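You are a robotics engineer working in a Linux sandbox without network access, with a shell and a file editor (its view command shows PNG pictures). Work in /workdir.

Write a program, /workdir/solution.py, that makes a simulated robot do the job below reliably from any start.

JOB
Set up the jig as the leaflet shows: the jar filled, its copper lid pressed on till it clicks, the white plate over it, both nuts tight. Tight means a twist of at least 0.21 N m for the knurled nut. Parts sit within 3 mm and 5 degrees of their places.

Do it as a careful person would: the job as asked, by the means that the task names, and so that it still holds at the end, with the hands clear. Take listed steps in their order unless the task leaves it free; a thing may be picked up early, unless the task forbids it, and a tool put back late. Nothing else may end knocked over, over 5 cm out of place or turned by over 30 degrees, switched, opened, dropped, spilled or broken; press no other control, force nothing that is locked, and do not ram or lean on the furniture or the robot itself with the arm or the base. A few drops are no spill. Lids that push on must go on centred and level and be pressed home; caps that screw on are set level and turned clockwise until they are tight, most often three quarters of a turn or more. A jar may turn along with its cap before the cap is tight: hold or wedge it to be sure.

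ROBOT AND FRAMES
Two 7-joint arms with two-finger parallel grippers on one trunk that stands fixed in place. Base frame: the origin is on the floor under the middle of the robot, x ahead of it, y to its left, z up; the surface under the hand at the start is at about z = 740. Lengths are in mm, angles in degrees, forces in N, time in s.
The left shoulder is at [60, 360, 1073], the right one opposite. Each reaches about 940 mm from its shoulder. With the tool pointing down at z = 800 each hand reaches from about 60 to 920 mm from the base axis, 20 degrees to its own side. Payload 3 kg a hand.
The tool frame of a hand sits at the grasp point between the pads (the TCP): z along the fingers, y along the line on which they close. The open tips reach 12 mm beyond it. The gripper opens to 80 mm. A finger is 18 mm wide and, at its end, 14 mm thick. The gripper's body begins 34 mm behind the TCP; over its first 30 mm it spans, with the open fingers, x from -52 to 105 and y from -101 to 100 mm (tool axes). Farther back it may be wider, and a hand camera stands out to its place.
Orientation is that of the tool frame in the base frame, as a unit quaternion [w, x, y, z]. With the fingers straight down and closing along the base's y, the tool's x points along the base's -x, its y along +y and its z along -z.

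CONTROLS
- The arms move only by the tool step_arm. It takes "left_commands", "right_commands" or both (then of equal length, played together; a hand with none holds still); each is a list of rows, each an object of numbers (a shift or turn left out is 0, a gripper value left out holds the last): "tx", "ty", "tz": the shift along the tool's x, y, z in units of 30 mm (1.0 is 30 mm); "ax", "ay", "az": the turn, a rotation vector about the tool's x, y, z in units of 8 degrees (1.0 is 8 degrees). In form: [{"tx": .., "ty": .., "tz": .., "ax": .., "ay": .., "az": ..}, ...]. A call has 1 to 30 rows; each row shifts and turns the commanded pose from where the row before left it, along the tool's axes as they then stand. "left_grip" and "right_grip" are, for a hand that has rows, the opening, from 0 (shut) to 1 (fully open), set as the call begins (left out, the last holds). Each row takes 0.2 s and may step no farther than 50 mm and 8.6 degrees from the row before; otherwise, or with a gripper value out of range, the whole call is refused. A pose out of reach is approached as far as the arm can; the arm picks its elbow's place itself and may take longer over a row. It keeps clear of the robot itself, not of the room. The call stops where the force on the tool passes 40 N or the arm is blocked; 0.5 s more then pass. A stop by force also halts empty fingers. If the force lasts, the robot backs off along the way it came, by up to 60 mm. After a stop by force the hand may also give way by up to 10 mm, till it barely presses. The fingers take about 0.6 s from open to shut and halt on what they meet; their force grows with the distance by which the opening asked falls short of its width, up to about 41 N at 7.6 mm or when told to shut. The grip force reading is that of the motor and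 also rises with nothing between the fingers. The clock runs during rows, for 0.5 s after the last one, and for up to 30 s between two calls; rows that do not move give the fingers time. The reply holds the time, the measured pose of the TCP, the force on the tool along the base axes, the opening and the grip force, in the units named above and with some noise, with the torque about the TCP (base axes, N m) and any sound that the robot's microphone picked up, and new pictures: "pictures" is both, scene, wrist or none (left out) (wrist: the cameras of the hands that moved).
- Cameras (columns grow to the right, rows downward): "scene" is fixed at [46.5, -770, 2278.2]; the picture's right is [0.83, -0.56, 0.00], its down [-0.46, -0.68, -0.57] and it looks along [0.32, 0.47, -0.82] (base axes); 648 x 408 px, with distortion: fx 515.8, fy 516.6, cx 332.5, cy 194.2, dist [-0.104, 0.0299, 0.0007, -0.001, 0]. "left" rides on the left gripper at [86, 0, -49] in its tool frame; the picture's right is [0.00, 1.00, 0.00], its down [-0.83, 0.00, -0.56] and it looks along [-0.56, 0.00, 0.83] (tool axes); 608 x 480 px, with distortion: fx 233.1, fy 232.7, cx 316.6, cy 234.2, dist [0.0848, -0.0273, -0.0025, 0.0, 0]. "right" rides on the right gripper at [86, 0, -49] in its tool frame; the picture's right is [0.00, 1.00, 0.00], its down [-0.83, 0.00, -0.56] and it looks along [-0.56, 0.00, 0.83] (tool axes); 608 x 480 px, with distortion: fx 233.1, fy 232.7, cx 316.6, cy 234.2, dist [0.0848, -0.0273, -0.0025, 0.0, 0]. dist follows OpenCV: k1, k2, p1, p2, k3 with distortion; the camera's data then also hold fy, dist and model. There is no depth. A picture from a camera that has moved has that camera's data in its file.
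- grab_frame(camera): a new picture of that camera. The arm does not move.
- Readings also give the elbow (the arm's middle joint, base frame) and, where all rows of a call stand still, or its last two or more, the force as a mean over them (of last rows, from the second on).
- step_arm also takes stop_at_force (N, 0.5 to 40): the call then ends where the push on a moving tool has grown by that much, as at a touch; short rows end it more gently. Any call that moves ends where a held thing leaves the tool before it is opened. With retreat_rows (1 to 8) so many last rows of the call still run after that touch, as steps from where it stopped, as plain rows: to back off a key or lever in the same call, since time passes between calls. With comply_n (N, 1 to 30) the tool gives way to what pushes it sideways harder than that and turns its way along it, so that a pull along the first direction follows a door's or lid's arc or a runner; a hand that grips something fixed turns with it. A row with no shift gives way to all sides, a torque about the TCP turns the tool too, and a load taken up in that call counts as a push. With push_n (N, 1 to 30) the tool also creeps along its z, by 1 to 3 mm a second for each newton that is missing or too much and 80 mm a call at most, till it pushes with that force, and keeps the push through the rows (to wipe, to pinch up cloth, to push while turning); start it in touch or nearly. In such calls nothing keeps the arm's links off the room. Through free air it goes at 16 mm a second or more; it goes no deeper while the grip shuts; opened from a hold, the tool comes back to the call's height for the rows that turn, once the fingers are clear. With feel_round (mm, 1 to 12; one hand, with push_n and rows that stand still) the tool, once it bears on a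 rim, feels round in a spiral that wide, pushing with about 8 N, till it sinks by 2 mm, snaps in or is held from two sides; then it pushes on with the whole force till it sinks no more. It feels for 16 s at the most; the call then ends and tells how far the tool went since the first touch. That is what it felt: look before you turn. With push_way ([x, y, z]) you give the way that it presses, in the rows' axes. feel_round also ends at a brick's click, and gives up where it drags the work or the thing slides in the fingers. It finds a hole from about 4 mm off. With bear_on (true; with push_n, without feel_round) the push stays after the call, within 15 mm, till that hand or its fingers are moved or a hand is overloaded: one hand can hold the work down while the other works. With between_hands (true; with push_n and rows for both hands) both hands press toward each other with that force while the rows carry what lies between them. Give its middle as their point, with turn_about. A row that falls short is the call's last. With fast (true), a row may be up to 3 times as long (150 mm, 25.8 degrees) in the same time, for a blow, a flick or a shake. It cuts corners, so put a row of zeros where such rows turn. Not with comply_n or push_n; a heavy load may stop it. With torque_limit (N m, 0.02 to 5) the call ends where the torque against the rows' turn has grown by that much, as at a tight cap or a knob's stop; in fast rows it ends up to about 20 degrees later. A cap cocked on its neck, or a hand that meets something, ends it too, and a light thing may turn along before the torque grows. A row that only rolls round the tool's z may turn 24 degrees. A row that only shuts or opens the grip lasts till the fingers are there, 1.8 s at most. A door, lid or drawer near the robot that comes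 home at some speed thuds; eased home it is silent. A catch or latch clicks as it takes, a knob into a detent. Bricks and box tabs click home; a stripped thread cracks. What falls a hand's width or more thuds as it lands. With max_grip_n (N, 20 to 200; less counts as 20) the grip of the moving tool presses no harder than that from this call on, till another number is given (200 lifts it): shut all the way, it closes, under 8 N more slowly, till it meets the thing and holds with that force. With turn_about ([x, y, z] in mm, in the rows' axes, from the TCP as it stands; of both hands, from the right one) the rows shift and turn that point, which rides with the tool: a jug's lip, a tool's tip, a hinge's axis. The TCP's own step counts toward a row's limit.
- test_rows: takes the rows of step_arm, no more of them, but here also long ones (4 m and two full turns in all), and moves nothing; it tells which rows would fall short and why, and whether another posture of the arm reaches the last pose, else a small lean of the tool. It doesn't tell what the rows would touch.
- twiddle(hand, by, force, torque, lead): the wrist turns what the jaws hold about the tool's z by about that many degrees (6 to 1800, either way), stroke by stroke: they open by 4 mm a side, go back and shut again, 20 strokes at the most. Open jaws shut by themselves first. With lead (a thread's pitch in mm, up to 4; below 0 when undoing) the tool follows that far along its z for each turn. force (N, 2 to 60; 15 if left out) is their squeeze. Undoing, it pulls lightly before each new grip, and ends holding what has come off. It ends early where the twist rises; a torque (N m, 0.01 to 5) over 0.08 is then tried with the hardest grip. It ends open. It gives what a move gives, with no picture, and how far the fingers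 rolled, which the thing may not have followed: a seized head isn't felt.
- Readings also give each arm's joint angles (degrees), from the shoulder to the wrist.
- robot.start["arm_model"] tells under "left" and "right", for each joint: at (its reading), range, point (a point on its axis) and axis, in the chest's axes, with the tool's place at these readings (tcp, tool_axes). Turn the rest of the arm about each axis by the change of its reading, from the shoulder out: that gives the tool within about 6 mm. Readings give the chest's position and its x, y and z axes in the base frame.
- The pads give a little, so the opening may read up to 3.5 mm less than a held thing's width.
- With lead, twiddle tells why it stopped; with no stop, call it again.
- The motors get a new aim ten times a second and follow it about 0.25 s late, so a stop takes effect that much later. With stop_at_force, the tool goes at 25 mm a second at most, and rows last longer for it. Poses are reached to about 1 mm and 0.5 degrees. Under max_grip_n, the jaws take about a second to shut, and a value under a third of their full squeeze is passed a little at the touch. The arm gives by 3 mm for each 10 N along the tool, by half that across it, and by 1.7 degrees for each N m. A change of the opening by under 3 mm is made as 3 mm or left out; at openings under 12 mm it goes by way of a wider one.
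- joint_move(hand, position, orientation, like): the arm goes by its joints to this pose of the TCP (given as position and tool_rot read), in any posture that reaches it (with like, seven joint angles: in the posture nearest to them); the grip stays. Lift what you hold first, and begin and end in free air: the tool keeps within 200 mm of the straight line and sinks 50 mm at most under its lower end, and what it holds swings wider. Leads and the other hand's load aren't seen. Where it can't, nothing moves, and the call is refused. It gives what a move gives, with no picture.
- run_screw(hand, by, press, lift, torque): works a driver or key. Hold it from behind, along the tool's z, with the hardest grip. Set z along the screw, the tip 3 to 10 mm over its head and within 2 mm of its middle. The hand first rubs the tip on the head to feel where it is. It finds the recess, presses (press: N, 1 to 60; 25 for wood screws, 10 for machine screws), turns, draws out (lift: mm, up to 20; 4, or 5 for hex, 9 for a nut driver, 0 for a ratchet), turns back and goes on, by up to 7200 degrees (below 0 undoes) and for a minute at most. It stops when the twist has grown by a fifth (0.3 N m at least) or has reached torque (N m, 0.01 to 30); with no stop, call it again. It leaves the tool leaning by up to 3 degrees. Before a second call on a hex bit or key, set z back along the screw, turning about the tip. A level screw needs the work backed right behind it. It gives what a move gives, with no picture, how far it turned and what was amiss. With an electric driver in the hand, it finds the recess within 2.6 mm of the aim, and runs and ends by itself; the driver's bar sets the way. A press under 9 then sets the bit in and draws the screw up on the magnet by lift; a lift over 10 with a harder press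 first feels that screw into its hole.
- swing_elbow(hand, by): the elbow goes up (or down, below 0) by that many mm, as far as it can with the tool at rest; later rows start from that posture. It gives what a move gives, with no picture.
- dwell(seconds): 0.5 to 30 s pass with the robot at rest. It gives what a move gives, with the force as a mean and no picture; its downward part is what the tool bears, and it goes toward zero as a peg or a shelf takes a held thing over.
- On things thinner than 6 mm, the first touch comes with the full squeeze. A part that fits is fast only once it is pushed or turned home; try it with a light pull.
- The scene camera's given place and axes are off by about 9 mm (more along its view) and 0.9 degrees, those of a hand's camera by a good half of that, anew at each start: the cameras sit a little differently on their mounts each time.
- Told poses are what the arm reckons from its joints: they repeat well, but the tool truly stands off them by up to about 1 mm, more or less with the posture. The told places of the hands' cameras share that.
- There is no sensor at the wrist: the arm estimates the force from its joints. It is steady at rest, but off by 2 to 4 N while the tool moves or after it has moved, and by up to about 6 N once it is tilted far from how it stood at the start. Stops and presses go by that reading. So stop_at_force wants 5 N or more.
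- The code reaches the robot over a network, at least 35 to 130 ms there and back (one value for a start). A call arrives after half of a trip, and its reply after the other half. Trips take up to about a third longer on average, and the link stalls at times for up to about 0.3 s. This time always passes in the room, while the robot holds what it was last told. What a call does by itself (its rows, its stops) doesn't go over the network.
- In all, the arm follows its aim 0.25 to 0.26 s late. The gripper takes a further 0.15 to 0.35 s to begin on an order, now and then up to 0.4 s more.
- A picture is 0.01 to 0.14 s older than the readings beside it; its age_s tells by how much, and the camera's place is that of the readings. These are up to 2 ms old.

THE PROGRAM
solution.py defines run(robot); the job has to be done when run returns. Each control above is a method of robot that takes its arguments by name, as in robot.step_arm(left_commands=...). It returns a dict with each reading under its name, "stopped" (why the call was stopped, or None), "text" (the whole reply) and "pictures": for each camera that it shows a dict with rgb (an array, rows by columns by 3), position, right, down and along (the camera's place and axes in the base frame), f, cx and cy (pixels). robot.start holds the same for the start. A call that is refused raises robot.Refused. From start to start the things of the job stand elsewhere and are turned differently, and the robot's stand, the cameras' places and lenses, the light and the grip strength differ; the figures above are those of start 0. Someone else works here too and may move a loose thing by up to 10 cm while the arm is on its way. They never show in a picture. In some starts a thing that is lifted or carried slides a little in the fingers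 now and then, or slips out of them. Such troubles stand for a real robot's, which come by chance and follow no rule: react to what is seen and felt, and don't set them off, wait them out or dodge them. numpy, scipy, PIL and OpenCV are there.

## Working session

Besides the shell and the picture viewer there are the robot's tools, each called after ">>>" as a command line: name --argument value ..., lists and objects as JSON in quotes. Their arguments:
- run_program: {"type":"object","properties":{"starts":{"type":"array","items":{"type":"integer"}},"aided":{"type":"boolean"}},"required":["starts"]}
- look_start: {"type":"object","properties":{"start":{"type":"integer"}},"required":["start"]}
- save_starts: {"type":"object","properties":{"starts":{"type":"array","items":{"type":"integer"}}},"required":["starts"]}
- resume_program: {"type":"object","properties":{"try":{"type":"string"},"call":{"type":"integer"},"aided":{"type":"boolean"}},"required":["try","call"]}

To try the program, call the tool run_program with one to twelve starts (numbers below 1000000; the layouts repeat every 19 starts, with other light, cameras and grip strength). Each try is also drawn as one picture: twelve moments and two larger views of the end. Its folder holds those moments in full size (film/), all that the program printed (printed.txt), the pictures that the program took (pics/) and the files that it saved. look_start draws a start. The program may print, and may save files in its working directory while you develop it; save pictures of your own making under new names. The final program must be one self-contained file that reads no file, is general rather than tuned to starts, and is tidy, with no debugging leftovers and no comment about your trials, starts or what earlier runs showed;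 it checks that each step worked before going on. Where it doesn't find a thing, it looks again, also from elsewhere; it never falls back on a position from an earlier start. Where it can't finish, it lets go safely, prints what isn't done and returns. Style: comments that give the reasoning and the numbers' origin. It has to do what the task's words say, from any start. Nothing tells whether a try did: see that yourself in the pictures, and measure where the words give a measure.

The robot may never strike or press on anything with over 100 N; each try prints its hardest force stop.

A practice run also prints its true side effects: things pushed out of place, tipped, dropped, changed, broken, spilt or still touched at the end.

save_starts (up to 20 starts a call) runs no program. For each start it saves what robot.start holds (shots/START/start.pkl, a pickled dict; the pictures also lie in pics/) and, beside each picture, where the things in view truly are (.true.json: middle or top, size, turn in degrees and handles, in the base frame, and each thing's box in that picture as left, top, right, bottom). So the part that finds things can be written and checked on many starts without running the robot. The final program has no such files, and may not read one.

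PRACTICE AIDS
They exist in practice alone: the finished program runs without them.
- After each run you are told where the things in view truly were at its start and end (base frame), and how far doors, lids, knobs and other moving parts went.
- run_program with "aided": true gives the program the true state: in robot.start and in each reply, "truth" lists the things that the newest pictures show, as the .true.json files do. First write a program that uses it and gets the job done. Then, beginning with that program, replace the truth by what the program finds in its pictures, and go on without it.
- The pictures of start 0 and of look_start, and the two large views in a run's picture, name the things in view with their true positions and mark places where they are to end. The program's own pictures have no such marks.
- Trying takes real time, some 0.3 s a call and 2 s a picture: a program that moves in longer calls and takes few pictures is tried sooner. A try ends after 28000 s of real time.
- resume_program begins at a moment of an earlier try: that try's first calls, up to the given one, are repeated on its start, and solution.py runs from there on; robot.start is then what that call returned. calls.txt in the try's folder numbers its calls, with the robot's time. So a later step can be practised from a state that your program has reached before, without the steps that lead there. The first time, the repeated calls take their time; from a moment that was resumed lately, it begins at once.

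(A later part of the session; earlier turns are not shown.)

View /workdir/v/a.png

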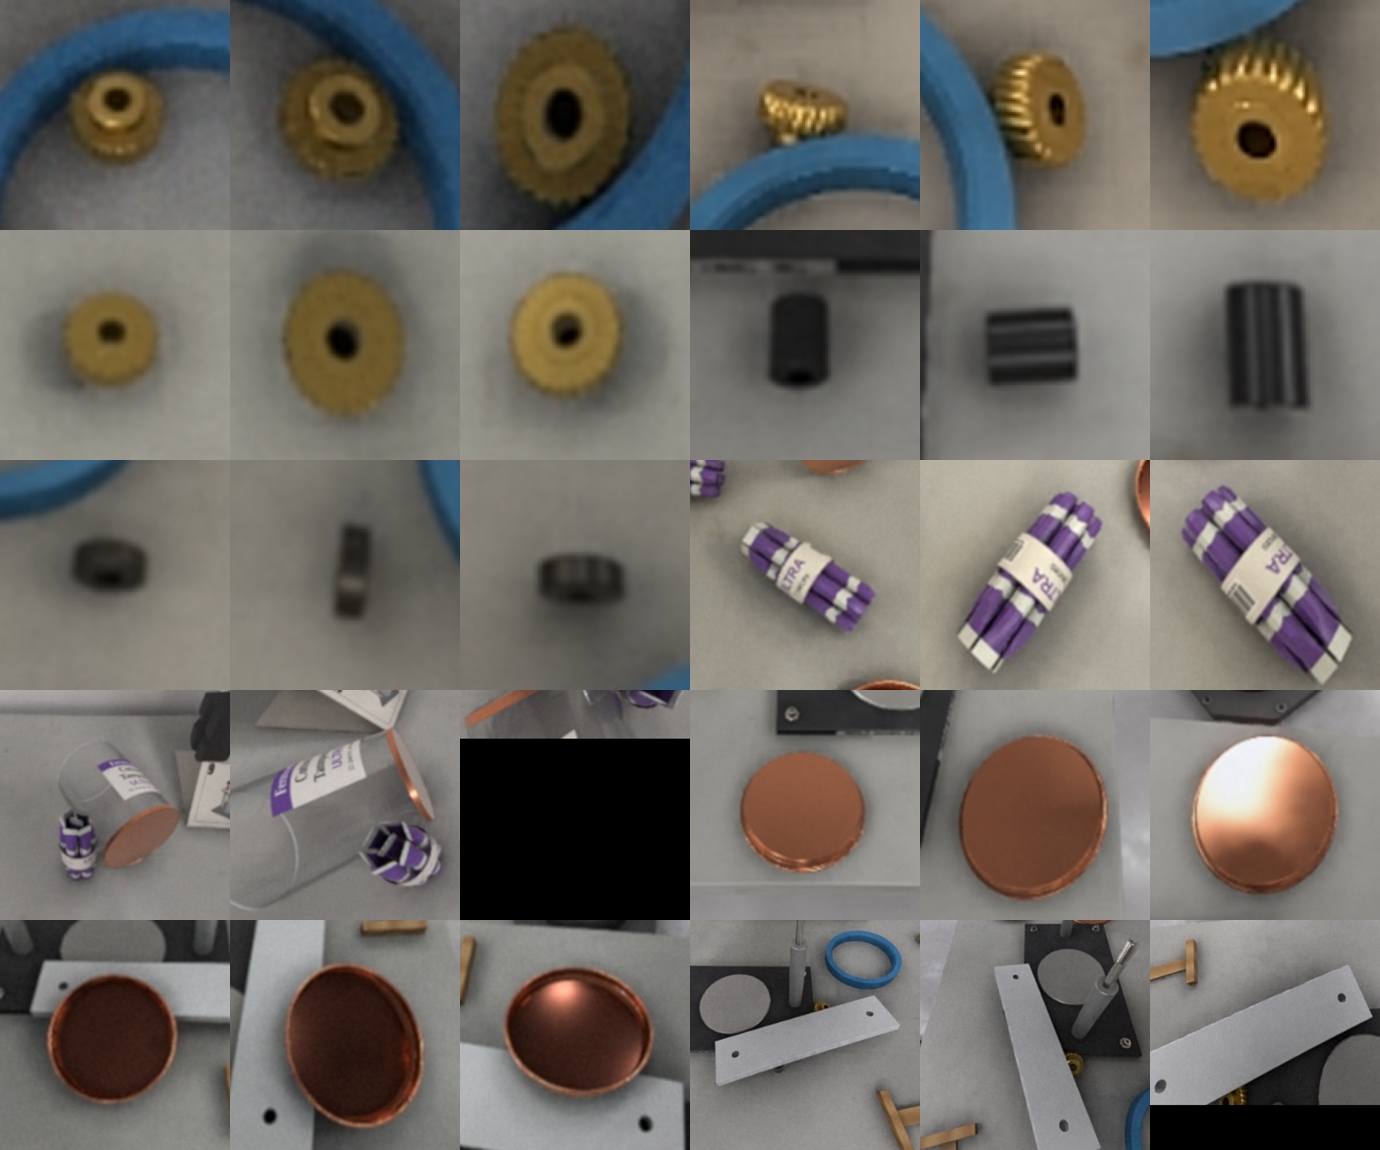

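```bash
cd /workdir; ls; wc -l src/*.py; cat build.sh; cat src/p1.py src/p2.py
```

```text
build.sh
cal0.npy
cal1.py
cal2.py
cal3.py
dev.py
exp
exp.py
fell.py
geo.py
kin.py
lib0.py
mont.py
pics
runs
shots
solution.py
src
src_v1
start0
t1.py
t2.py
t3.py
t4.py
t5.py
t6.py
t7.py
t8.py
t9.py
v
vis0.py
  107 src/p1.py
  239 src/p2.py
  338 src/p3.py
  175 src/p4.py
  479 src/p5.py
   41 src/z_dev.py
 1379 total
cd /workdir; if [ "$1" = final ]; then cat src/p*.py > solution.py; else cat src/p*.py src/z_dev.py > solution.py; fi; python -c "import solution"
"""Set up the hold-down jig: ring, jar, three bundles, lid, spacers, plate, washers, nuts.

Lengths are in mm, angles in degrees, forces in N, all in the robot's base frame.
"""
import itertools

import cv2
import numpy as np
from scipy.ndimage import gaussian_filter1d, map_coordinates
from scipy.optimize import least_squares
from scipy.spatial import cKDTree
from scipy.spatial.transform import Rotation

# ---------------------------------------------------------------------------
# Sizes. The parts are the same at every start; they were measured with the
# calibrated hand cameras and with the jaws. Heights count from the floor.
# ---------------------------------------------------------------------------
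TABLE = 740.0
BASE_HALF = (78.5, 125.5)       # the jig's black base, half sizes
BASE_TOP = TABLE + 12
DISC_RADIUS, DISC_TOP = 54.5, TABLE + 16
POST_Y, POST_RADIUS, SHOULDER = 96.0, 10.0, TABLE + 137.5
STUD_RADIUS, STUD_TOP = 4.0, TABLE + 196

# radius and height of the round parts
SIZE = {"ring": (67.0, 18.0), "jar": (54.5, 142.0), "bundle": (22.0, 110.0),
        "lid": (55.5, 14.0), "spacer": (10.0, 25.0), "washer": (12.0, 8.0),
        "nut": (15.0, 17.0)}
RING_WALL = 11.2
PLATE_HALF, PLATE_THICK, REST_HEIGHT = (120.0, 29.0), 10.0, 14.0

UP = np.array([0.0, 0.0, 1.0])
CAMERA_IN_TOOL = np.array([86.0, 0.0, -49.0])


class Failed(Exception):
    """A step could not be done."""


# ---------------------------------------------------------------------------
# Geometry
# ---------------------------------------------------------------------------
def turn(vector):
    """Rotation matrix of a rotation vector in degrees."""
    return Rotation.from_rotvec(np.asarray(vector, float), degrees=True).as_matrix()


def heading(yaw):
    return np.array([np.cos(np.radians(yaw)), np.sin(np.radians(yaw)), 0.0])


def tool_axes(yaw, pitch=0.0, roll=0.0):
    """Fingers down. The camera looks along heading(yaw); pitch leans the fingers that way."""
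    return Rotation.from_euler("ZYX", [yaw, -pitch, roll], degrees=True).as_matrix() * (-1, 1, -1)


def tool_angles(axes, near):
    """Yaw, pitch and roll of a tool frame; the yaw lies within half a turn of `near`."""
    yaw, lean, roll = Rotation.from_matrix(axes * (-1, 1, -1)).as_euler("ZYX", degrees=True)
    return np.array([near + wrap(yaw - near), -lean, roll])


def at(point, z):
    return np.array([point[0], point[1], z], float)


def apart(a, b):
    """Distance over the table."""
    return float(np.hypot(a[0] - b[0], a[1] - b[1]))


def unit(v):
    v = np.asarray(v, float)
    return v / (np.linalg.norm(v, axis=-1, keepdims=True) + 1e-9)


def wrap(angle, period=360.0):
    return (angle + period / 2) % period - period / 2


# An edge is three arrays: its points, its tangents and the directions to its outside.
def line(a, b, outside, n):
    a, b = np.asarray(a, float), np.asarray(b, float)
    steps = (np.arange(n)[:, None] + 0.5) / n
    return a + steps * (b - a), np.tile(unit(b - a), (n, 1)), np.tile(unit(outside), (n, 1))


def circle(centre, radius, n, first=0.0, last=360.0, axes=np.eye(3)):
    a = np.radians(first + (last - first) * (np.arange(n) + 0.5) / n)
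    out = np.c_[np.cos(a), np.sin(a), 0 * a] @ axes.T
    return centre + radius * out, np.c_[-np.sin(a), np.cos(a), 0 * a] @ axes.T, out


def join(*edges):
    return tuple(np.vstack(part) for part in zip(*edges))


def tube(foot, radius, height):
    """Points about 5 mm apart on an upright tube."""
    ring = circle(foot, radius, int(max(8, 1.3 * radius)))[0]
    return np.vstack([ring + z * UP for z in np.linspace(0, height, int(height / 7) + 2)])


def block(foot, half, height, yaw):
    """Points about 5 mm apart on the top of a low block."""
    a, b = (np.linspace(-h, h, int(h / 2.5) + 1) for h in half)
    return (foot + height * UP + a[:, None, None] * heading(yaw) + b[:, None] * heading(yaw + 90)).reshape(-1, 3)


# ---------------------------------------------------------------------------
# Pictures
# ---------------------------------------------------------------------------
class View:
    """One picture of a hand camera, with the camera's place corrected by its mount."""

    def __init__(self, picture, mount=np.zeros(6), opening=80.0):
        self.picture, self.opening = picture, opening
        self.rgb = picture["rgb"].astype(np.float32)
        self.told_place = np.array(picture["position"], float)
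        told = np.array([picture["right"], picture["down"], picture["along"]], float).T
        self.told_axes = Rotation.from_matrix(told).as_matrix()
        self.focal = np.array([picture["f"], picture.get("fy", picture["f"])])
        self.centre = np.array([picture["cx"], picture["cy"]])
        self.dist = np.array(picture.get("dist", np.zeros(5)), float)
        self.grey = self.rgb.mean(2)
        self.maps = {}
        self.set_mount(mount)

    def set_mount(self, mount):
        """mount: the shift (mm) and the turn (degrees) of the camera, in its own axes."""
        self.place = self.told_place + self.told_axes @ mount[:3]
        self.axes = self.told_axes @ turn(mount[3:])
        self.mount, self.fingers = mount, None

    def project(self, points):
        c = (np.asarray(points, float) - self.place) @ self.axes
        depth = np.maximum(c[..., 2], 1.0)
        x, y = c[..., 0] / depth, c[..., 1] / depth
        k1, k2, p1, p2, k3 = self.dist
        r2 = np.minimum(x * x + y * y, 3.2)     # the lens model folds back beyond the corners
        gain = 1 + r2 * (k1 + r2 * (k2 + r2 * k3))
        u = x * gain + 2 * p1 * x * y + p2 * (r2 + 2 * x * x)
        v = y * gain + p1 * (r2 + 2 * y * y) + 2 * p2 * x * y
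        return np.stack([u, v], -1) * self.focal + self.centre

    def rays(self, pixels):
        lens = np.array([[self.focal[0], 0, self.centre[0]],
                         [0, self.focal[1], self.centre[1]], [0, 0, 1]])
        flat = cv2.undistortPointsIter(np.asarray(pixels, float).reshape(-1, 1, 2), lens,
                                       self.dist, None, None, (3, 30, 1e-6)).reshape(-1, 2)
        return unit(np.c_[flat, np.ones(len(flat))] @ self.axes.T)

    def inside(self, pixels, margin=4):
        rows, columns = self.grey.shape
        u, v = pixels[..., 0], pixels[..., 1]
        return (u > margin) & (v > margin) & (u < columns - 1 - margin) & (v < rows - 1 - margin)

    def hidden(self, pixels):
        """Which pixels the hand's own fingers fill."""
        if self.fingers is None:
            self.fingers = np.zeros(self.grey.shape, np.uint8)
            own = in_tool_frame(self.picture, self.picture["rgb"][:1, :1], self.mount)
            for side, boxes in itertools.product((1, -1), FINGER_OUTLINE):
                corners = [(x, side * (self.opening / 2 + y), z) for (z, inner, outer) in boxes
                           for x in (-11.5, 11.5) for y in (inner, outer)]
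                cv2.fillConvexPoly(self.fingers, cv2.convexHull(own.project(corners).astype(np.int32)), 1)
            self.fingers[-25:] = 1      # the edge of the gripper's body
        rows, columns = self.grey.shape
        return self.fingers[np.clip(pixels[..., 1], 0, rows - 1).astype(int),
                            np.clip(pixels[..., 0], 0, columns - 1).astype(int)] > 0


# A finger's tip and its slanting root: (tool z, inner and outer side past half the opening).
FINGER_OUTLINE = (((10, -1, 15), (-8, -1, 15)), ((-7, 5, 18), (-30, 12, 34)), ((-28, 12, 34), (-45, 12, 50)))


def sample(image, pixels):
    return map_coordinates(image, [pixels[..., 1], pixels[..., 0]], order=1, mode="nearest")


def normals(view, edge):
    """Where an edge falls in the picture, and its outward normals there."""
    points, tangents, outsides = edge
    pixels = view.project(points)
    t = unit(view.project(points + 0.2 * tangents) - pixels)
    n = np.c_[-t[:, 1], t[:, 0]]
    n *= np.sign(np.sum(n * (view.project(points + 0.2 * outsides) - pixels), 1))[:, None]
    return pixels, n


def find_edge(view, image, edge, sign, reach):
    """Search across an edge for the steepest step within `reach` pixels.

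    sign is +1 where the image rises toward the outside, -1 where it falls, 0 for either.
    Gives the places found, the normals and the steepness (per pixel; 0 where there is none).
    """
    pixels, n = normals(view, edge)
    t = np.c_[n[:, 1], -n[:, 0]]
    s = np.arange(-reach - 2, reach + 2.01, 0.5)
    grid = (pixels[:, None, None] + s[None, :, None, None] * n[:, None, None]
            + np.array([-1.0, 0.0, 1.0])[None, None, :, None] * t[:, None, None])
    slope = 2 * gaussian_filter1d(sample(image, grid).mean(2), 1.4, axis=1, order=1, mode="nearest")
    slope = slope * sign if sign else np.abs(slope)
    k = np.argmax(slope[:, 4:-4], 1) + 4
    i = np.arange(len(k))
    before, peak, after = slope[i, k - 1], slope[i, k], slope[i, k + 1]
    between = np.clip(0.25 * (before - after) / np.minimum(before - 2 * peak + after, -1e-9), -0.5, 0.5)
    valid = (peak >= before) & (peak >= after) & view.inside(pixels)
    return pixels + (s[k] + between)[:, None] * n, n, peak * valid


def misfit(view, edge, found):
    """How far (pixels) the places found lie outside the edge."""
    return np.sum((found[0] - view.project(edge[0])) * found[1], 1)


def top_view(view, image, grid, z):
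    """The picture as seen from straight above on the plane at height z, and where it is valid."""
    pixels = view.project(np.dstack([grid, np.full(grid.shape[:2], z)])).astype(np.float32)
    return cv2.remap(image, pixels[..., 0], pixels[..., 1], cv2.INTER_LINEAR), pixels


def table_grid(x_range, y_range, step):
    return np.dstack(np.meshgrid(np.arange(*x_range, step), np.arange(*y_range, step), indexing="ij"))


def kernel_grid(half, step):
    n = int(half / step)
    return table_grid((-n * step, n * step + 1e-6), (-n * step, n * step + 1e-6), step)


# ---------------------------------------------------------------------------
# The jig, and how each camera sits on its mount
# ---------------------------------------------------------------------------
WORK_X, WORK_Y = (440.0, 1100.0), (-700.0, 700.0)    # all that the arms can reach on the table


class Jig:
    def __init__(self, x, y, yaw, rise=0.0):
        self.centre, self.yaw, self.rise = np.array([x, y, 0.0]), yaw, rise
        self.front, self.side = -heading(yaw), heading(yaw + 90)

    def post(self, side):
        """side is +1 for the left post and -1 for the right one."""
        return self.centre + side * POST_Y * self.side

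    def edges(self, eye):
        """The steps between black and pale that show the jig from `eye`, with their signs."""
        edges = []
        # The base's top edges are rounded; their outline runs about 2 mm under its top.
        middle = at(self.centre, BASE_TOP - 2 + self.rise)
        for out, along, (a, b) in ((self.front, self.side, BASE_HALF), (self.side, self.front, BASE_HALF[::-1])):
            for sign in (1, -1):
                m = middle + sign * a * out
                edges.append((line(m - (b - 8) * along, m + (b - 8) * along, sign * out, 24), 1,
                              (eye - m) @ (sign * out) < -10))
        far = np.degrees(np.arctan2(*(self.centre - eye)[1::-1]))
        edges.append((circle(at(self.centre, DISC_TOP + self.rise), DISC_RADIUS, 40, far - 110, far + 110), -1, True))
        return edges


def spot_jig(view):
    """The jig's rough place from one picture: a dark oblong with a pale disc in its middle."""
    step = 4.0
    grid, k = table_grid(WORK_X, WORK_Y, step), kernel_grid(150, step)
    flat, pixels = top_view(view, np.log(view.grey + 10), grid, BASE_TOP)
    seen = view.inside(pixels)
    flat = np.where(seen, flat, np.median(flat[seen])).astype(np.float32)
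    best = (0.0, None)
    for yaw in range(-45, 46, 3):
        x, y = k @ heading(yaw)[:2], k @ heading(yaw + 90)[:2]
        black = (abs(x) < BASE_HALF[0]) & (abs(y) < BASE_HALF[1]) & (np.hypot(x, y) > DISC_RADIUS)
        score = cv2.matchTemplate(flat, 1 - black.astype(np.float32), cv2.TM_CCOEFF_NORMED)
        i, j = np.unravel_index(np.argmax(score), score.shape)
        if score[i, j] > best[0]:
            best = (score[i, j], Jig(*grid[i + len(k) // 2, j + len(k) // 2], yaw))
    return best


def pad_edges(opening=80.0):
    """Outline of the two black pads in the tool frame, as the hand's own camera sees it."""
    edges = []
    for side in (1, -1):
        def p(x, y, z):
            return np.array([x, side * (opening / 2 + y), z])
        edges += [line(p(10, 2, 8), p(10, 6.5, 8), [0, 0, 1], 10),
                  line(p(10.2, 8.22, 6), p(10.8, 8.12, -5), [0, side, 0], 14),
                  line(p(7, 7.45, -7), p(-5, 7.45, -7), [0, side, 0], 10),
                  line(p(-7, 1.5, -7), p(-7, 6, -7), [-1, 0, 0], 8)]
    return join(*edges)


def in_tool_frame(picture, rgb, mount=np.zeros(6)):
    """The same camera, but placed in the tool frame (the axes that the task gives)."""
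    sin, cos = 0.5625, 0.8268
    return View(dict(picture, rgb=rgb, position=CAMERA_IN_TOOL, right=[0, 1, 0],
                     down=[-cos, 0, -sin], along=[-sin, 0, cos]), mount)


def calibrate(pictures):
    """Find a camera's mount, and the jig, from pictures of the jig taken all round it.

    The pads (10 cm from the lens) mostly tell the camera's shift, the jig (30 cm) its turn.
    Gives the mount, the jig, and the share of the edges that fit within a pixel.
    """
    # Only the fingers stay put from picture to picture, so the median shows them alone.
    own = in_tool_frame(pictures[0], np.median([p["rgb"] for p in pictures], 0))
    pads = pad_edges()
    soft = cv2.GaussianBlur(np.log(own.grey + 10), (0, 0), 1.5)
    _, n = normals(own, pads)
    # The mount is off by some 5 mm, more along the view: try shifts to three times that.
    shifts = np.array(list(itertools.product(np.arange(-14, 14.1), np.arange(-14, 14.1), np.arange(-20, 21, 2))))
    pixels = own.project(pads[0] - (shifts @ own.axes.T)[:, None])
    contrast = np.minimum(sample(soft, pixels + 2.5 * n) - sample(soft, pixels - 2.5 * n), 0.6).mean(1)
    mount = np.r_[shifts[np.argmax(contrast)], 0, 0, 0]

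    views = [View(p, mount) for p in pictures]
    spots = sorted((spot_jig(v) for v in views), key=lambda s: -s[0])[:3]
    x = np.r_[mount, np.median([[*j.centre[:2], j.yaw] for _, j in spots], 0), 0, 0, np.zeros(3 * len(views))]

    def unpack(x):
        own.set_mount(x[:6])
        for view, slip in zip(views, x[11:].reshape(-1, 3)):
            view.set_mount(x[:6])
            view.place = view.place + slip
        jig = Jig(*x[6:10])
        return [(own, pads, 1, True)] + [(v, *e) for v in views for e in jig.edges(v.told_place)]

    for reach in (7, 4, 2, 2):
        found = [find_edge(v, v.grey, edge, sign, reach) for v, edge, sign, _ in unpack(x)]
        used = [(f[2] > 4) & m[3] for f, m in zip(found, unpack(x))]

        def errors(x):
            # x[10]: blur and gamma move every edge toward the dark side by the same few tenths of a pixel.
            return np.concatenate([(misfit(v, edge, f) - sign * x[10])[ok]
                                   for (v, edge, sign, _), f, ok in zip(unpack(x), found, used)])

        def residuals(x):
            e, scale = errors(x), reach / 5
            # Each told pose is off by a few tenths of a mm; edge points on one line err together.
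            return np.r_[np.sign(e) * scale * np.sqrt(np.log1p((e / scale) ** 2)), 1.5 * x[11:], 0.3 * x[9]]

        x = least_squares(residuals, x, max_nfev=8).x
    wanted = sum(len(f[2]) * m[3] for f, m in zip(found, unpack(x)))
    calibrate.dbg = x, unpack, found, used
    return x[:6], Jig(*x[6:10]), np.sum(np.abs(errors(x)) < 1) / wanted
```

```bash
cd /workdir; cat src/p3.py
```

```text
# ---------------------------------------------------------------------------
# Finding the parts
# ---------------------------------------------------------------------------
COLOUR = {"ring": "blue", "jar": "copper", "lid": "copper", "bundle": "purple", "spacer": "dark",
          "washer": "dark", "nut": "brass", "plate": "white"}
HOLE_RADIUS = 4.6


class Part:
    """The middle of a part's foot, its yaw (the plate's long way, the jar's label) and its tilt."""

    def __init__(self, kind, foot, yaw=0.0, tilt=(0.0, 0.0)):
        self.kind, self.foot, self.yaw, self.tilt = kind, np.array(foot, float), yaw, np.array(tilt)
        self.radius, self.height = SIZE.get(kind, (PLATE_HALF[0], PLATE_THICK))

    def __str__(self):
        return f"{self.kind} at ({self.foot[0]:.0f}, {self.foot[1]:.0f})"

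    def surface(self):
        """Points on the part, for keeping the hand clear of it."""
        if self.kind == "plate":
            return block(self.foot, PLATE_HALF, self.height, self.yaw)
        radii = {"jar": (self.radius, self.radius - 2), "ring": (self.radius, self.radius - RING_WALL)}
        return np.vstack([tube(self.foot, r, self.height) for r in radii.get(self.kind, np.arange(self.radius, 0, -8))])

    def covers(self, points, margin=0.0):
        d = np.asarray(points)[..., :2] - self.foot[:2]
        if self.kind != "plate":
            return np.linalg.norm(d, axis=-1) < self.radius + margin
        return ((abs(d @ heading(self.yaw)[:2]) < PLATE_HALF[0] + margin)
                & (abs(d @ heading(self.yaw + 90)[:2]) < PLATE_HALF[1] + margin))


def colour_map(view, name):
    """How much of a colour each pixel shows, about 0 for none and 1 for a part of that colour.

    Light and colour cast differ, so colours are taken relative to the grey table. Then the logs
    of red/green and blue/green are: ring -0.5, 0.3; lid 0.47, -0.18; jar floor 0.31, -0.16;
    nut 0.17, -0.5; bundle 0.25, 0.5. The log of brightness is -0.9 for black parts and 0.34
    for the plate.
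    """
    if not view.maps:
        flat, pixels = top_view(view, view.rgb, table_grid((530, 930), (-500, 560), 8.0), TABLE)
        table = flat[view.inside(pixels) & ~view.hidden(pixels)]
        if len(table) < 100:
            table = view.rgb[:300:4, ::4].reshape(-1, 3)
        # Most of what is darker than the table's upper third is shadow or jig.
        low, high = np.percentile(table.sum(1), (50, 80))
        grey = np.median(table[(table.sum(1) >= low) & (table.sum(1) <= high)], 0)
        r, g, b = cv2.split(cv2.GaussianBlur(view.rgb, (0, 0), 0.7) / grey.astype(np.float32) + 0.08)
        u, v, bright = np.log(r / g), np.log(b / g), (r + g + b) / 3.24
        neutral = np.clip(2 - np.hypot(u, v) / 0.13, 0, 1)
        view.maps = {"blue": -u / 0.45,
                     "purple": np.minimum(u / 0.15, v / 0.35),
                     "copper": np.minimum.reduce([u / 0.28, (0.06 - v) / 0.15, (u + 0.6 * v) / 0.15]),
                     "brass": np.minimum((-v - u) / 0.3, -v / 0.4),
                     "dark": (0.9 - bright) / 0.45 * neutral,
                     "white": (bright - 1) / 0.3 * neutral,
                     "solid": (0.9 - bright) / 0.45 + np.clip(v, 0, None),
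                     "bright": bright}
    return view.maps[name]


def mean_top_view(views, name, grid, z):
    """The mean over the views: only what truly lies at height z comes out at full strength."""
    total, weight = np.zeros(grid.shape[:2], np.float32), np.full(grid.shape[:2], 1e-3, np.float32)
    for view in views:
        flat, pixels = top_view(view, np.clip(colour_map(view, name), 0, 1), grid, z)
        drop = view.place[2] - z
        steep = drop / np.sqrt(drop ** 2 + np.sum((grid - view.place[:2]) ** 2, -1))
        w = (view.inside(pixels) & ~view.hidden(pixels)) * steep ** 2
        total += w * flat
        weight += w
    return total / weight * (weight > 0.15)


def band_mean(image, step, inner, outer, mask=None):
    """The mean of an image between two radii round each of its cells."""
    r = np.linalg.norm(kernel_grid(outer, step), axis=-1)
    k = ((r >= inner) & (r <= outer)).astype(np.float32)
    mask = np.ones_like(image) if mask is None else mask.astype(np.float32)
    return cv2.filter2D(image * mask, -1, k) / np.maximum(cv2.filter2D(mask, -1, k), 0.3 * k.sum())


def peaks(score, grid, least, spacing, most=6):
    score, found = score.copy(), []
    while len(found) < most and score.max() > least:
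        i = np.unravel_index(np.argmax(score), score.shape)
        found.append((float(score[i]), grid[i]))
        score[np.linalg.norm(grid - grid[i], axis=-1) < spacing] = -1
    return found


def silhouette(foot, radius, height, eye):
    """The outline of an upright cylinder: the far part of its top, the near part of its foot, its sides."""
    away = np.degrees(np.arctan2(foot[1] - eye[1], foot[0] - eye[0]))
    spread = np.degrees(np.arccos(-min(radius / max(apart(foot, eye), 1e-3), 0.999)))
    n = int(np.clip(radius, 14, 40))
    top = foot + height * UP
    sides = [line(foot + radius * out, top + radius * out, out, int(np.clip(height / 4, 2, 10)))
             for out in (heading(away - spread), heading(away + spread))]
    return (circle(top, radius, n, away - spread, away + spread),
            circle(foot, radius, n, away + spread, away + 360 - spread), join(*sides))


def inward(edge):
    return edge[0], edge[1], -edge[2]


def outline(part, eye):
    """The edges that show a part from `eye`, each with the colour that ends there."""
    axes = turn([*part.tilt, 0])
    return [((part.foot + (points - part.foot) @ axes.T, tangents @ axes.T, outsides @ axes.T), colour)
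            for (points, tangents, outsides), colour in upright_outline(part, part.foot + (eye - part.foot) @ axes)]


def upright_outline(part, eye):
    foot, radius, height, colour = part.foot, part.radius, part.height, COLOUR[part.kind]
    top = foot + height * UP
    if part.kind == "plate":
        along, across = heading(part.yaw), heading(part.yaw + 90)
        edges = []
        for s in (1, -1):
            edges.append(inward(circle(top + s * POST_Y * along, HOLE_RADIUS, 24)))
            for out, way, (a, b) in ((along, across, PLATE_HALF), (across, along, PLATE_HALF[::-1])):
                m = top + s * a * out
                edges.append(line(m - (b - 6) * way, m + (b - 6) * way, s * out, int(b / 4)))
        return [(join(*edges), "bright")]
    if part.kind == "jar":      # clear, but for its copper floor and the glint along its rim
        return [(circle(foot + JAR_FLOOR * UP, radius - 1.5, 40), colour),
                (join(circle(top, radius + 0.3, 50), inward(circle(top, radius - 2.3, 50))), "bright")]
    if part.kind == "lid":      # its flange hides its wall
        return [(circle(top - UP, radius - 0.5, 70), colour)]
    if part.kind == "bundle":   # loose wrappers above and below a round white band
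        wrappers = [silhouette(foot + z * UP, WR, 24, eye)[2] for z in (14, 72)]
        low, high = (silhouette(foot + z * UP, BAND[2], 1, eye)[1] for z in BAND[:2])
        return [(join(*wrappers), "solid"),
                (join((low[0], low[1], 0 * low[2] - UP), (high[0], high[1], 0 * high[2] + UP)), "bright")]
    if part.kind == "nut":      # a knurled head on a narrow collar 5 mm high
        return [(join(*silhouette(foot + 5 * UP, radius - 0.4, height - 5, eye)), colour),
                (inward(circle(top, STUD_RADIUS + 0.2, 20)), "bright")]
    edges = silhouette(foot, radius, height, eye)
    if part.kind == "ring":
        away = np.degrees(np.arctan2(foot[1] - eye[1], foot[0] - eye[0]))
        edges += (inward(circle(top, radius - RING_WALL, 30, away + 100, away + 260)),
                  inward(circle(foot, radius - RING_WALL, 30, away - 80, away + 80)))
    return [(join(*edges), colour)]


JAR_FLOOR = 4.0
BAND = [44, 66, 22]
WR = 19.5


def fit_part(part, views, reach=5.0, z_doubt=0.7, tilt_doubt=0.01):
    """Lay a part's outline on the views. Gives the part as fitted and the share of its outline seen.

    reach is how far (mm) it may lie from where it is thought to be, z_doubt the doubt in its height.
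    """
    def unpack(x):
        guess = Part(part.kind, x[:3], x[3], x[5:])
        return [(v, *e) for v in views for e in outline(guess, v.place)]

    x = start = np.r_[part.foot, part.yaw, 0.0, part.tilt]
    for mm in (reach, reach / 2, 1.0, 1.0):
        found, used, seen = [], [], 0
        for view, edge, colour in unpack(x):
            pixels = np.clip(mm * view.focal[0] / np.linalg.norm(view.place - x[:3]), 1.5, 14)
            found.append(find_edge(view, colour_map(view, colour), edge, -1, pixels))
            clear = view.inside(found[-1][0]) & ~view.hidden(found[-1][0])
            used.append(clear & (found[-1][2] > (0.02 if part.kind == "jar" else 0.045)))
            seen += clear.sum()

        def errors(x):      # x[4]: blur moves every edge out or in alike
            return np.concatenate([(misfit(v, edge, f) - x[4])[ok] for (v, edge, _), f, ok in zip(unpack(x), found, used)])

        def residuals(x):
            e, scale = errors(x), max(mm / 3, 0.6)
            doubts = np.array([30, 30, z_doubt / 2, 20, 0.3, tilt_doubt / 2, tilt_doubt / 2])
            return np.r_[np.sign(e) * scale * np.sqrt(np.log1p((e / scale) ** 2)), (x - start) / doubts]

        x = least_squares(residuals, x, max_nfev=6).x
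    fit_part.dbg = x, errors(x)
    return Part(part.kind, x[:3], x[3], x[5:]), np.sum(np.abs(errors(x)) < 1.2) / max(seen, 20)


class Leaflet:
    """The leaflet's board, found as the plane of printed features behind the jig."""

    def __init__(self, views, jig):
        sift, matcher = cv2.SIFT_create(contrastThreshold=0.02), cv2.BFMatcher()
        features, points = [], []
        for view in views:
            keys, looks = sift.detectAndCompute(np.clip(150 * colour_map(view, "bright"), 0, 255).astype(np.uint8), None)
            if len(keys) > 1:
                features.append((view.place, view.rays([k.pt for k in keys]), looks))
        for (p, rays_p, looks_p), (q, rays_q, looks_q) in itertools.combinations(features, 2):
            for best, second in matcher.knnMatch(looks_p, looks_q, k=2):
                a, b = rays_p[best.queryIdx], rays_q[best.trainIdx]
                if best.distance < 0.75 * second.distance and a @ b < 0.985:    # 10 degrees of parallax
                    s, t = np.linalg.lstsq(np.c_[a, -b], q - p, rcond=None)[0]
                    if s > 0 and np.linalg.norm(p + s * a - q - t * b) < 4:
                        points.append(p + s * a)
        points = np.array(points).reshape(-1, 3)
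        points = points[(points[:, 2] > TABLE + 10) & (points[:, 0] > jig.centre[0]) & (points[:, 0] < 1300)]
        self.points, inliers = np.zeros((0, 3)), []
        rng = np.random.default_rng(0)
        for _ in range(300 * (len(points) >= 30)):
            a, b, c = points[rng.choice(len(points), 3, replace=False)]
            normal = unit(np.cross(b - a, c - a))
            near = points[abs((points - a) @ normal) < 5]
            if np.hypot(*normal[:2]) > 0.6 and len(near) > len(inliers):
                inliers = near
        if len(inliers) < 30:
            return
        middle = inliers.mean(0)
        normal = np.linalg.svd(inliers - middle, full_matrices=False)[2][2]
        level = unit(np.cross(UP, normal))
        rise = np.cross(normal, level)
        # The outermost print lies up to 30 mm inside the board's edges.
        s0, s1 = np.percentile((inliers - middle) @ level, (1, 99)) + (-35, 35)
        foot = middle - rise * (middle[2] - TABLE) / rise[2]
        self.points = np.array([foot + s * level + t * rise for s in np.arange(s0, s1 + 5, 8)
                                for t in np.arange(0, LEAFLET_LENGTH, 8)])
        self.dbg = len(points), len(inliers), foot + s0 * level, foot + s1 * level, np.degrees(np.arccos(rise[2]))

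    def covers(self, points):
        if not len(self.points):
            return np.zeros(points.shape[:-1], bool)
        return cKDTree(self.points[:, :2]).query(points[..., :2], distance_upper_bound=8)[0] < 8


LEAFLET_LENGTH = 330.0


def spot_parts(views, kind, area, free):
    """Likely places of one kind of part standing on the table, best first, with scores of 0 to 1."""
    step = 2.0
    grid = table_grid(*area, step)
    free, name = free(grid), COLOUR[kind]

    def level(height):
        return mean_top_view(views, name, grid, TABLE + height)

    if kind == "plate":
        flat, k, best = level(REST_HEIGHT + PLATE_THICK), kernel_grid(140, step), []
        for yaw in range(0, 180, 3):
            shape = Part(kind, (0, 0, 0), yaw)
            inner, outer = shape.covers(k), shape.covers(k, 14) & ~shape.covers(k, 3)
            score = cv2.filter2D(flat, -1, (inner / inner.sum() - outer / outer.sum()).astype(np.float32))
            best += [(s, Part(kind, at(p, TABLE + REST_HEIGHT), yaw)) for s, p in peaks(score * free, grid, 0.4, 100, 1)]
        return sorted(best, key=lambda b: -b[0])[:1]
    radius = SIZE[kind][0]
    if kind == "ring":
        flat = level(12)
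        score = band_mean(flat, step, radius - 10, radius - 1) - band_mean(flat, step, 0, radius - 22)
    elif kind == "bundle":      # purple above and below its white band
        score = np.sqrt(np.prod([np.maximum(band_mean(level(h), step, 0, radius - 3), 0) for h in (22, 88)], 0))
    else:
        flat = level({"jar": JAR_FLOOR, "spacer": 12}.get(kind, SIZE[kind][1] / 2))
        score = band_mean(flat, step, 0, radius - 1) - band_mean(flat, step, radius + 8, radius + 16, free)
    return [(s, Part(kind, at(p, TABLE))) for s, p in peaks(score * free, grid, 0.15, 1.7 * radius)]


def views_of(point, views, most=5):
    """The nearest of the views that show a point."""
    shown = [v for v in views if v.inside(v.project(point), 10) and not v.hidden(v.project(point))]
    return sorted(shown, key=lambda v: np.linalg.norm(v.place - point))[:most]


# Least colour score, and least share of the outline seen, for a find to count. True parts
# reach about 1.5 times these; shadows, bolts and print stay under them.
ENOUGH = {"ring": (0.5, 0.45), "jar": (0.3, 0.35), "lid": (0.5, 0.4), "bundle": (0.35, 0.4),
          "plate": (0.45, 0.45), "nut": (0.5, 0.5), "spacer": (0.45, 0.55), "washer": (0.45, 0.65)}
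ALIKE = (("ring",), ("lid", "jar"), ("plate",), ("bundle",), ("nut",), ("spacer", "washer"))


def find_parts(views, area, taken, wanted):
    """The parts standing in an area. taken(grid) masks what is known; wanted counts each kind."""
    found = []

    def free(grid):
        return ~np.any([taken(grid)] + [p.covers(grid, 1) for p in found], 0)

    for kinds in ALIKE:
        if not any(wanted[k] for k in kinds):
            continue
        fits = []
        for kind in kinds:      # kinds of one colour compete for a place by their outlines
            for score, guess in spot_parts(views, kind, area, free):
                near = views_of(guess.foot, views)
                if score > ENOUGH[kind][0] and len(near) >= 2:
                    part, share = fit_part(guess, near, 7)
                    if share > ENOUGH[kind][1]:
                        fits.append((share + score / 4, part))
        claimed = []
        for _, part in sorted(fits, key=lambda f: -f[0]):
            if not any(p.covers(part.foot, 5) for p in claimed):
                claimed.append(part)
                if sum(p.kind == part.kind for p in found) < wanted[part.kind]:
                    found.append(part)
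    return found


def still_there(part, view):
    """Whether a part's colour shows at its place; None if this view cannot tell."""
    if part.kind == "plate":
        points = part.foot + part.height * UP + np.outer([-110, -60, 0, 60, 110], heading(part.yaw))
    else:
        radius, heights = {"ring": (61, [12]), "jar": (42, [JAR_FLOOR]), "lid": (42, [10]),
                           "bundle": (12, [22, 88])}.get(part.kind, (7, [0.7 * part.height]))
        points = np.vstack([circle(part.foot + z * UP, radius, 12)[0] for z in heights])
    pixels = view.project(points)
    if not np.all(view.inside(pixels) & ~view.hidden(pixels)):
        return None
    colour = "solid" if part.kind in ("spacer", "washer") else COLOUR[part.kind]
    return np.mean(np.clip(sample(colour_map(view, colour), pixels), 0, 1)) > 0.3


def label_way(jar, views):
    """The way the jar's label faces, from the purple stripe along the label's top."""
    angles = np.arange(0, 360, 2.0)
    total, weight = np.zeros(len(angles)), np.full(len(angles), 1e-3)
    for view in views:
        points, _, out = circle(jar.foot + STRIPE * UP, jar.radius, len(angles), -1, 359)
        pixels = view.project(points)
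        facing = np.abs(np.sum(unit(view.place - points) * out, 1)) * (view.inside(pixels) & ~view.hidden(pixels))
        total += facing * np.clip(sample(colour_map(view, "purple"), pixels), 0, 1)
        weight += facing
    purple = total / weight
    label_way.dbg = purple
    fit = [np.sum((np.minimum(purple, 0.5) - 0.25)[abs(wrap(angles - a)) <= STRIPE_HALF]) for a in angles]
    return angles[np.argmax(gaussian_filter1d(fit, 1.5, mode="wrap"))]


STRIPE, STRIPE_HALF = 86.0, 41.0
```

```bash
cd /workdir; cat src/p4.py
```

```text
# ---------------------------------------------------------------------------
# The arms
# ---------------------------------------------------------------------------
TIP = 12.0                      # the finger tips reach this far past the TCP
TRAVEL = STUD_TOP + 35          # at this height of the TCP an empty hand clears the studs
STILL = [{}]


class Arm:
    """One arm. step_arm's rows are relative, so the pose last asked for is kept here."""

    def __init__(self, robot, name):
        self.robot, self.name, self.side = robot, name, 1 if name == "left" else -1
        self.shoulder = np.array([60.0, 360.0 * self.side, 1073.0])
        self.mid_yaw = -60.0 * self.side    # the last joint turns 140 degrees either way from here
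        self.mount, self.jig, self.camera_offsets = np.zeros(6), None, []
        self.read(robot.start)
        self.anchor()

    def read(self, reply):
        w, x, y, z = reply[self.name + "_tool_rot"]
        self.axes = Rotation.from_quat([x, y, z, w]).as_matrix()
        self.position = np.array(reply[self.name + "_position"], float)
        self.force = np.array(reply[self.name + "_ft_force"], float)
        self.torque = np.array(reply[self.name + "_wrist_torque"], float)
        self.width = reply[self.name + "_gripper_width"]
        self.stopped, self.text = reply.get("stopped"), reply.get("text", "")

    def anchor(self):
        """Take the measured pose as the one asked for: so it is after a stop or a felt move."""
        self.aim, self.angles = self.position.copy(), tool_angles(self.axes, self.mid_yaw)

    def play(self, rows, opening=None, **options):
        options[self.name + "_commands"] = rows
        if opening is not None:
            options[self.name + "_grip"] = float(np.clip(opening / 80, 0, 1))
        self.read(self.robot.step_arm(**options))

    def rows_to(self, position, angles, step):
        """A straight line, bent toward the shoulder where it leaves the arm's reach.

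        The yaw is not wrapped, so that the wrist stays within its range.
        """
        n = int(max(np.linalg.norm(position - self.aim) / step, np.linalg.norm(angles - self.angles) / 6.5)) + 1
        frames = [tool_axes(*a) for a in np.linspace(self.angles, angles, n + 1)]
        points, rows = np.linspace(self.aim, position, n + 1), []
        for i in range(1, n):
            points[i] = self.within_reach(points[i], frames[i], 4)
        for axes, following, way in zip(frames, frames[1:], np.diff(points, axis=0)):
            shift = axes.T @ way / 30
            spin = Rotation.from_matrix(axes.T @ following).as_rotvec(degrees=True) / 8
            rows.append(dict(zip(("tx", "ty", "tz", "ax", "ay", "az"), map(float, [*shift, *spin]))))
        return rows

    def move(self, position, angles=None, step=35.0, opening=None, **options):
        """Go there in a straight line. Gives False if something stopped the arm on its way."""
        position, angles = np.array(position, float), self.angles if angles is None else np.array(angles, float)
        rows, start = self.rows_to(position, angles, step), self.aim
        while rows:
            self.play(rows[:30], opening, **options)
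            rows = rows[30:]
            if self.stopped and "as much as was asked" in self.stopped:
                # After a touch the aim lies on the line, as far as the tool got.
                way = unit(position - start)
                self.aim = start + way * ((self.position - start) @ way)
                return False
            if self.stopped or "out of reach" in self.text:
                self.anchor()
                return False
        self.aim, self.angles = position, angles
        return True

    def settle(self, position, angles):
        """A short move in free air; then take out what it missed by (friction leaves up to 1 mm)."""
        for attempt in range(4):
            skew = np.degrees(Rotation.from_matrix(self.axes.T @ tool_axes(*angles)).magnitude())
            if apart(self.position, position) < 0.3 and abs(self.position[2] - position[2]) < 1 and skew < 0.4:
                break
            if attempt:
                self.anchor()
            self.move(position, angles, step=15)

    def lower(self, z, force=7.0):
        """Go straight down to z, unless something is touched first. Gives True at a touch."""
        return not self.move(at(self.aim, z), step=4.0, stop_at_force=force)

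    def rise(self, z, step=25.0):
        if self.aim[2] < z - 0.5:
            self.move(at(self.aim, z), step=step)

    def jaws(self, opening, force=200.0):
        self.play(STILL, opening, max_grip_n=force)
        return self.width

    def look(self):
        """A picture. Its told place is off the told TCP by a steady 1 to 2 mm, which is taken out."""
        picture = self.robot.grab_frame(camera=self.name)["pictures"][self.name]
        self.camera_offsets.append(picture["position"] - self.position - self.axes @ CAMERA_IN_TOOL)
        place = picture["position"] - np.median(self.camera_offsets, 0)
        return View(dict(picture, position=place), self.mount, self.width)

    def spare_reach(self, position, axes):
        """How far the arm is from being stretched out.

        By the robot's arm_model the last joint lies 207 mm behind the TCP and 88 mm to the side
        of the wrist, and the wrist gets at most 719 mm from the shoulder.
        """
        d = position - 207 * axes[:, 2] - self.shoulder
        along = d @ axes[:, 2]
        return 719 - np.hypot(np.linalg.norm(d - along * axes[:, 2]) - 88, along)

    def within_reach(self, position, axes, spare):
        position = np.array(position, float)
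        while self.spare_reach(position, axes) < spare:
            position -= 2 * unit(at(position - self.shoulder, 0))
        return position

    def yaws(self, step):
        return self.mid_yaw + np.arange(-135, 135.1, step)


# The hand behind the fingers as boxes in the tool frame (low and high corner).
HAND = np.array([[[-26, -101, -175], [26, 101, -35]],       # body
                 [[-56, -18, -88], [-25, 18, -40]],         # block opposite the camera
                 [[25, -20, -120], [110, 20, -46]],         # camera and its bracket
                 [[-48, -48, -280], [48, 48, -105]],        # flange
                 [[-110, -110, -290], [110, 110, -150]]])   # wrist, however it stands


def outside_by(gaps):
    """Signed distance from a box, given how far a point lies outside it along each axis."""
    return np.linalg.norm(np.maximum(gaps, 0), axis=-1) + np.minimum(gaps.max(-1), 0)


def clearances(position, axes, opening, obstacles):
    """The gaps from the fingers, and from the rest of the hand, to the obstacles or the table."""
    lowest = position[2] + np.minimum(HAND[:, 0] * axes[2], HAND[:, 1] * axes[2]).sum(1).min()
    tips = position[2] + TIP * axes[2, 2] - 9 * abs(axes[2, 0])
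    # What lies lower than the finger tips is not in their way.
    local = (obstacles[obstacles[:, 2] > min(tips - 0.5, lowest - 6)] - position) @ axes
    body = outside_by(np.maximum(HAND[:, 0, None] - local, local - HAND[:, 1, None])).min(initial=50)
    # A finger is 14.5 mm thick at its end and slants outward to 26 mm at its root.
    x, y, z = abs(local[:, 0]), abs(local[:, 1]) - opening / 2, local[:, 2]
    across = np.maximum(-y, y - np.interp(z, (-21, -4), (26, 14.5)))
    fingers = outside_by(np.c_[x - np.interp(z, (-21, -19), (11, 9)), across, np.maximum(z - TIP, -40 - z)])
    return fingers.min(initial=50), min(body, lowest - TABLE)


class Grip:
    """How a part is held: the tool's offset from its foot and the tool's axes, both at a yaw of 0."""

    def __init__(self, arm, yaw, pitch, offset, opening, release):
        self.arm, self.yaw, self.pitch, self.stance = arm, yaw, pitch, tool_axes(0, pitch)
        self.offset, self.opening, self.release = np.array(offset, float), opening, release

    def pose(self, foot, yaw=None):
        """The TCP and the tool's angles that stand the part upright on a spot."""
        yaw = self.yaw if yaw is None else yaw
        spin = turn([0, 0, yaw])
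        return foot + spin @ self.offset, tool_angles(spin @ self.stance, yaw)

    def cost(self, foot, yaw, opening, obstacles, top, least_gap=1.0):
        """How awkward the pose is, on its way straight down from `top`; infinite if it cannot be."""
        spin, swing = turn([0, 0, yaw]), abs(yaw - self.arm.mid_yaw)
        position, axes = foot + spin @ self.offset, spin @ self.stance
        spare = min(self.arm.spare_reach(p, axes) for p in (position, at(position, top)))
        if spare < 5 or swing > 138:
            return np.inf
        fingers, body = clearances(position, axes, opening, obstacles)
        if fingers < least_gap or body < 5:
            return np.inf
        return (max(10 / max(fingers, 1) - 1, 0) + max(18 / (body - 3) - 1, 0) + max(30 / spare - 1, 0)
                + 0.15 * abs(self.pitch) + (swing / 110) ** 4 + 0.002 * abs(yaw))
```

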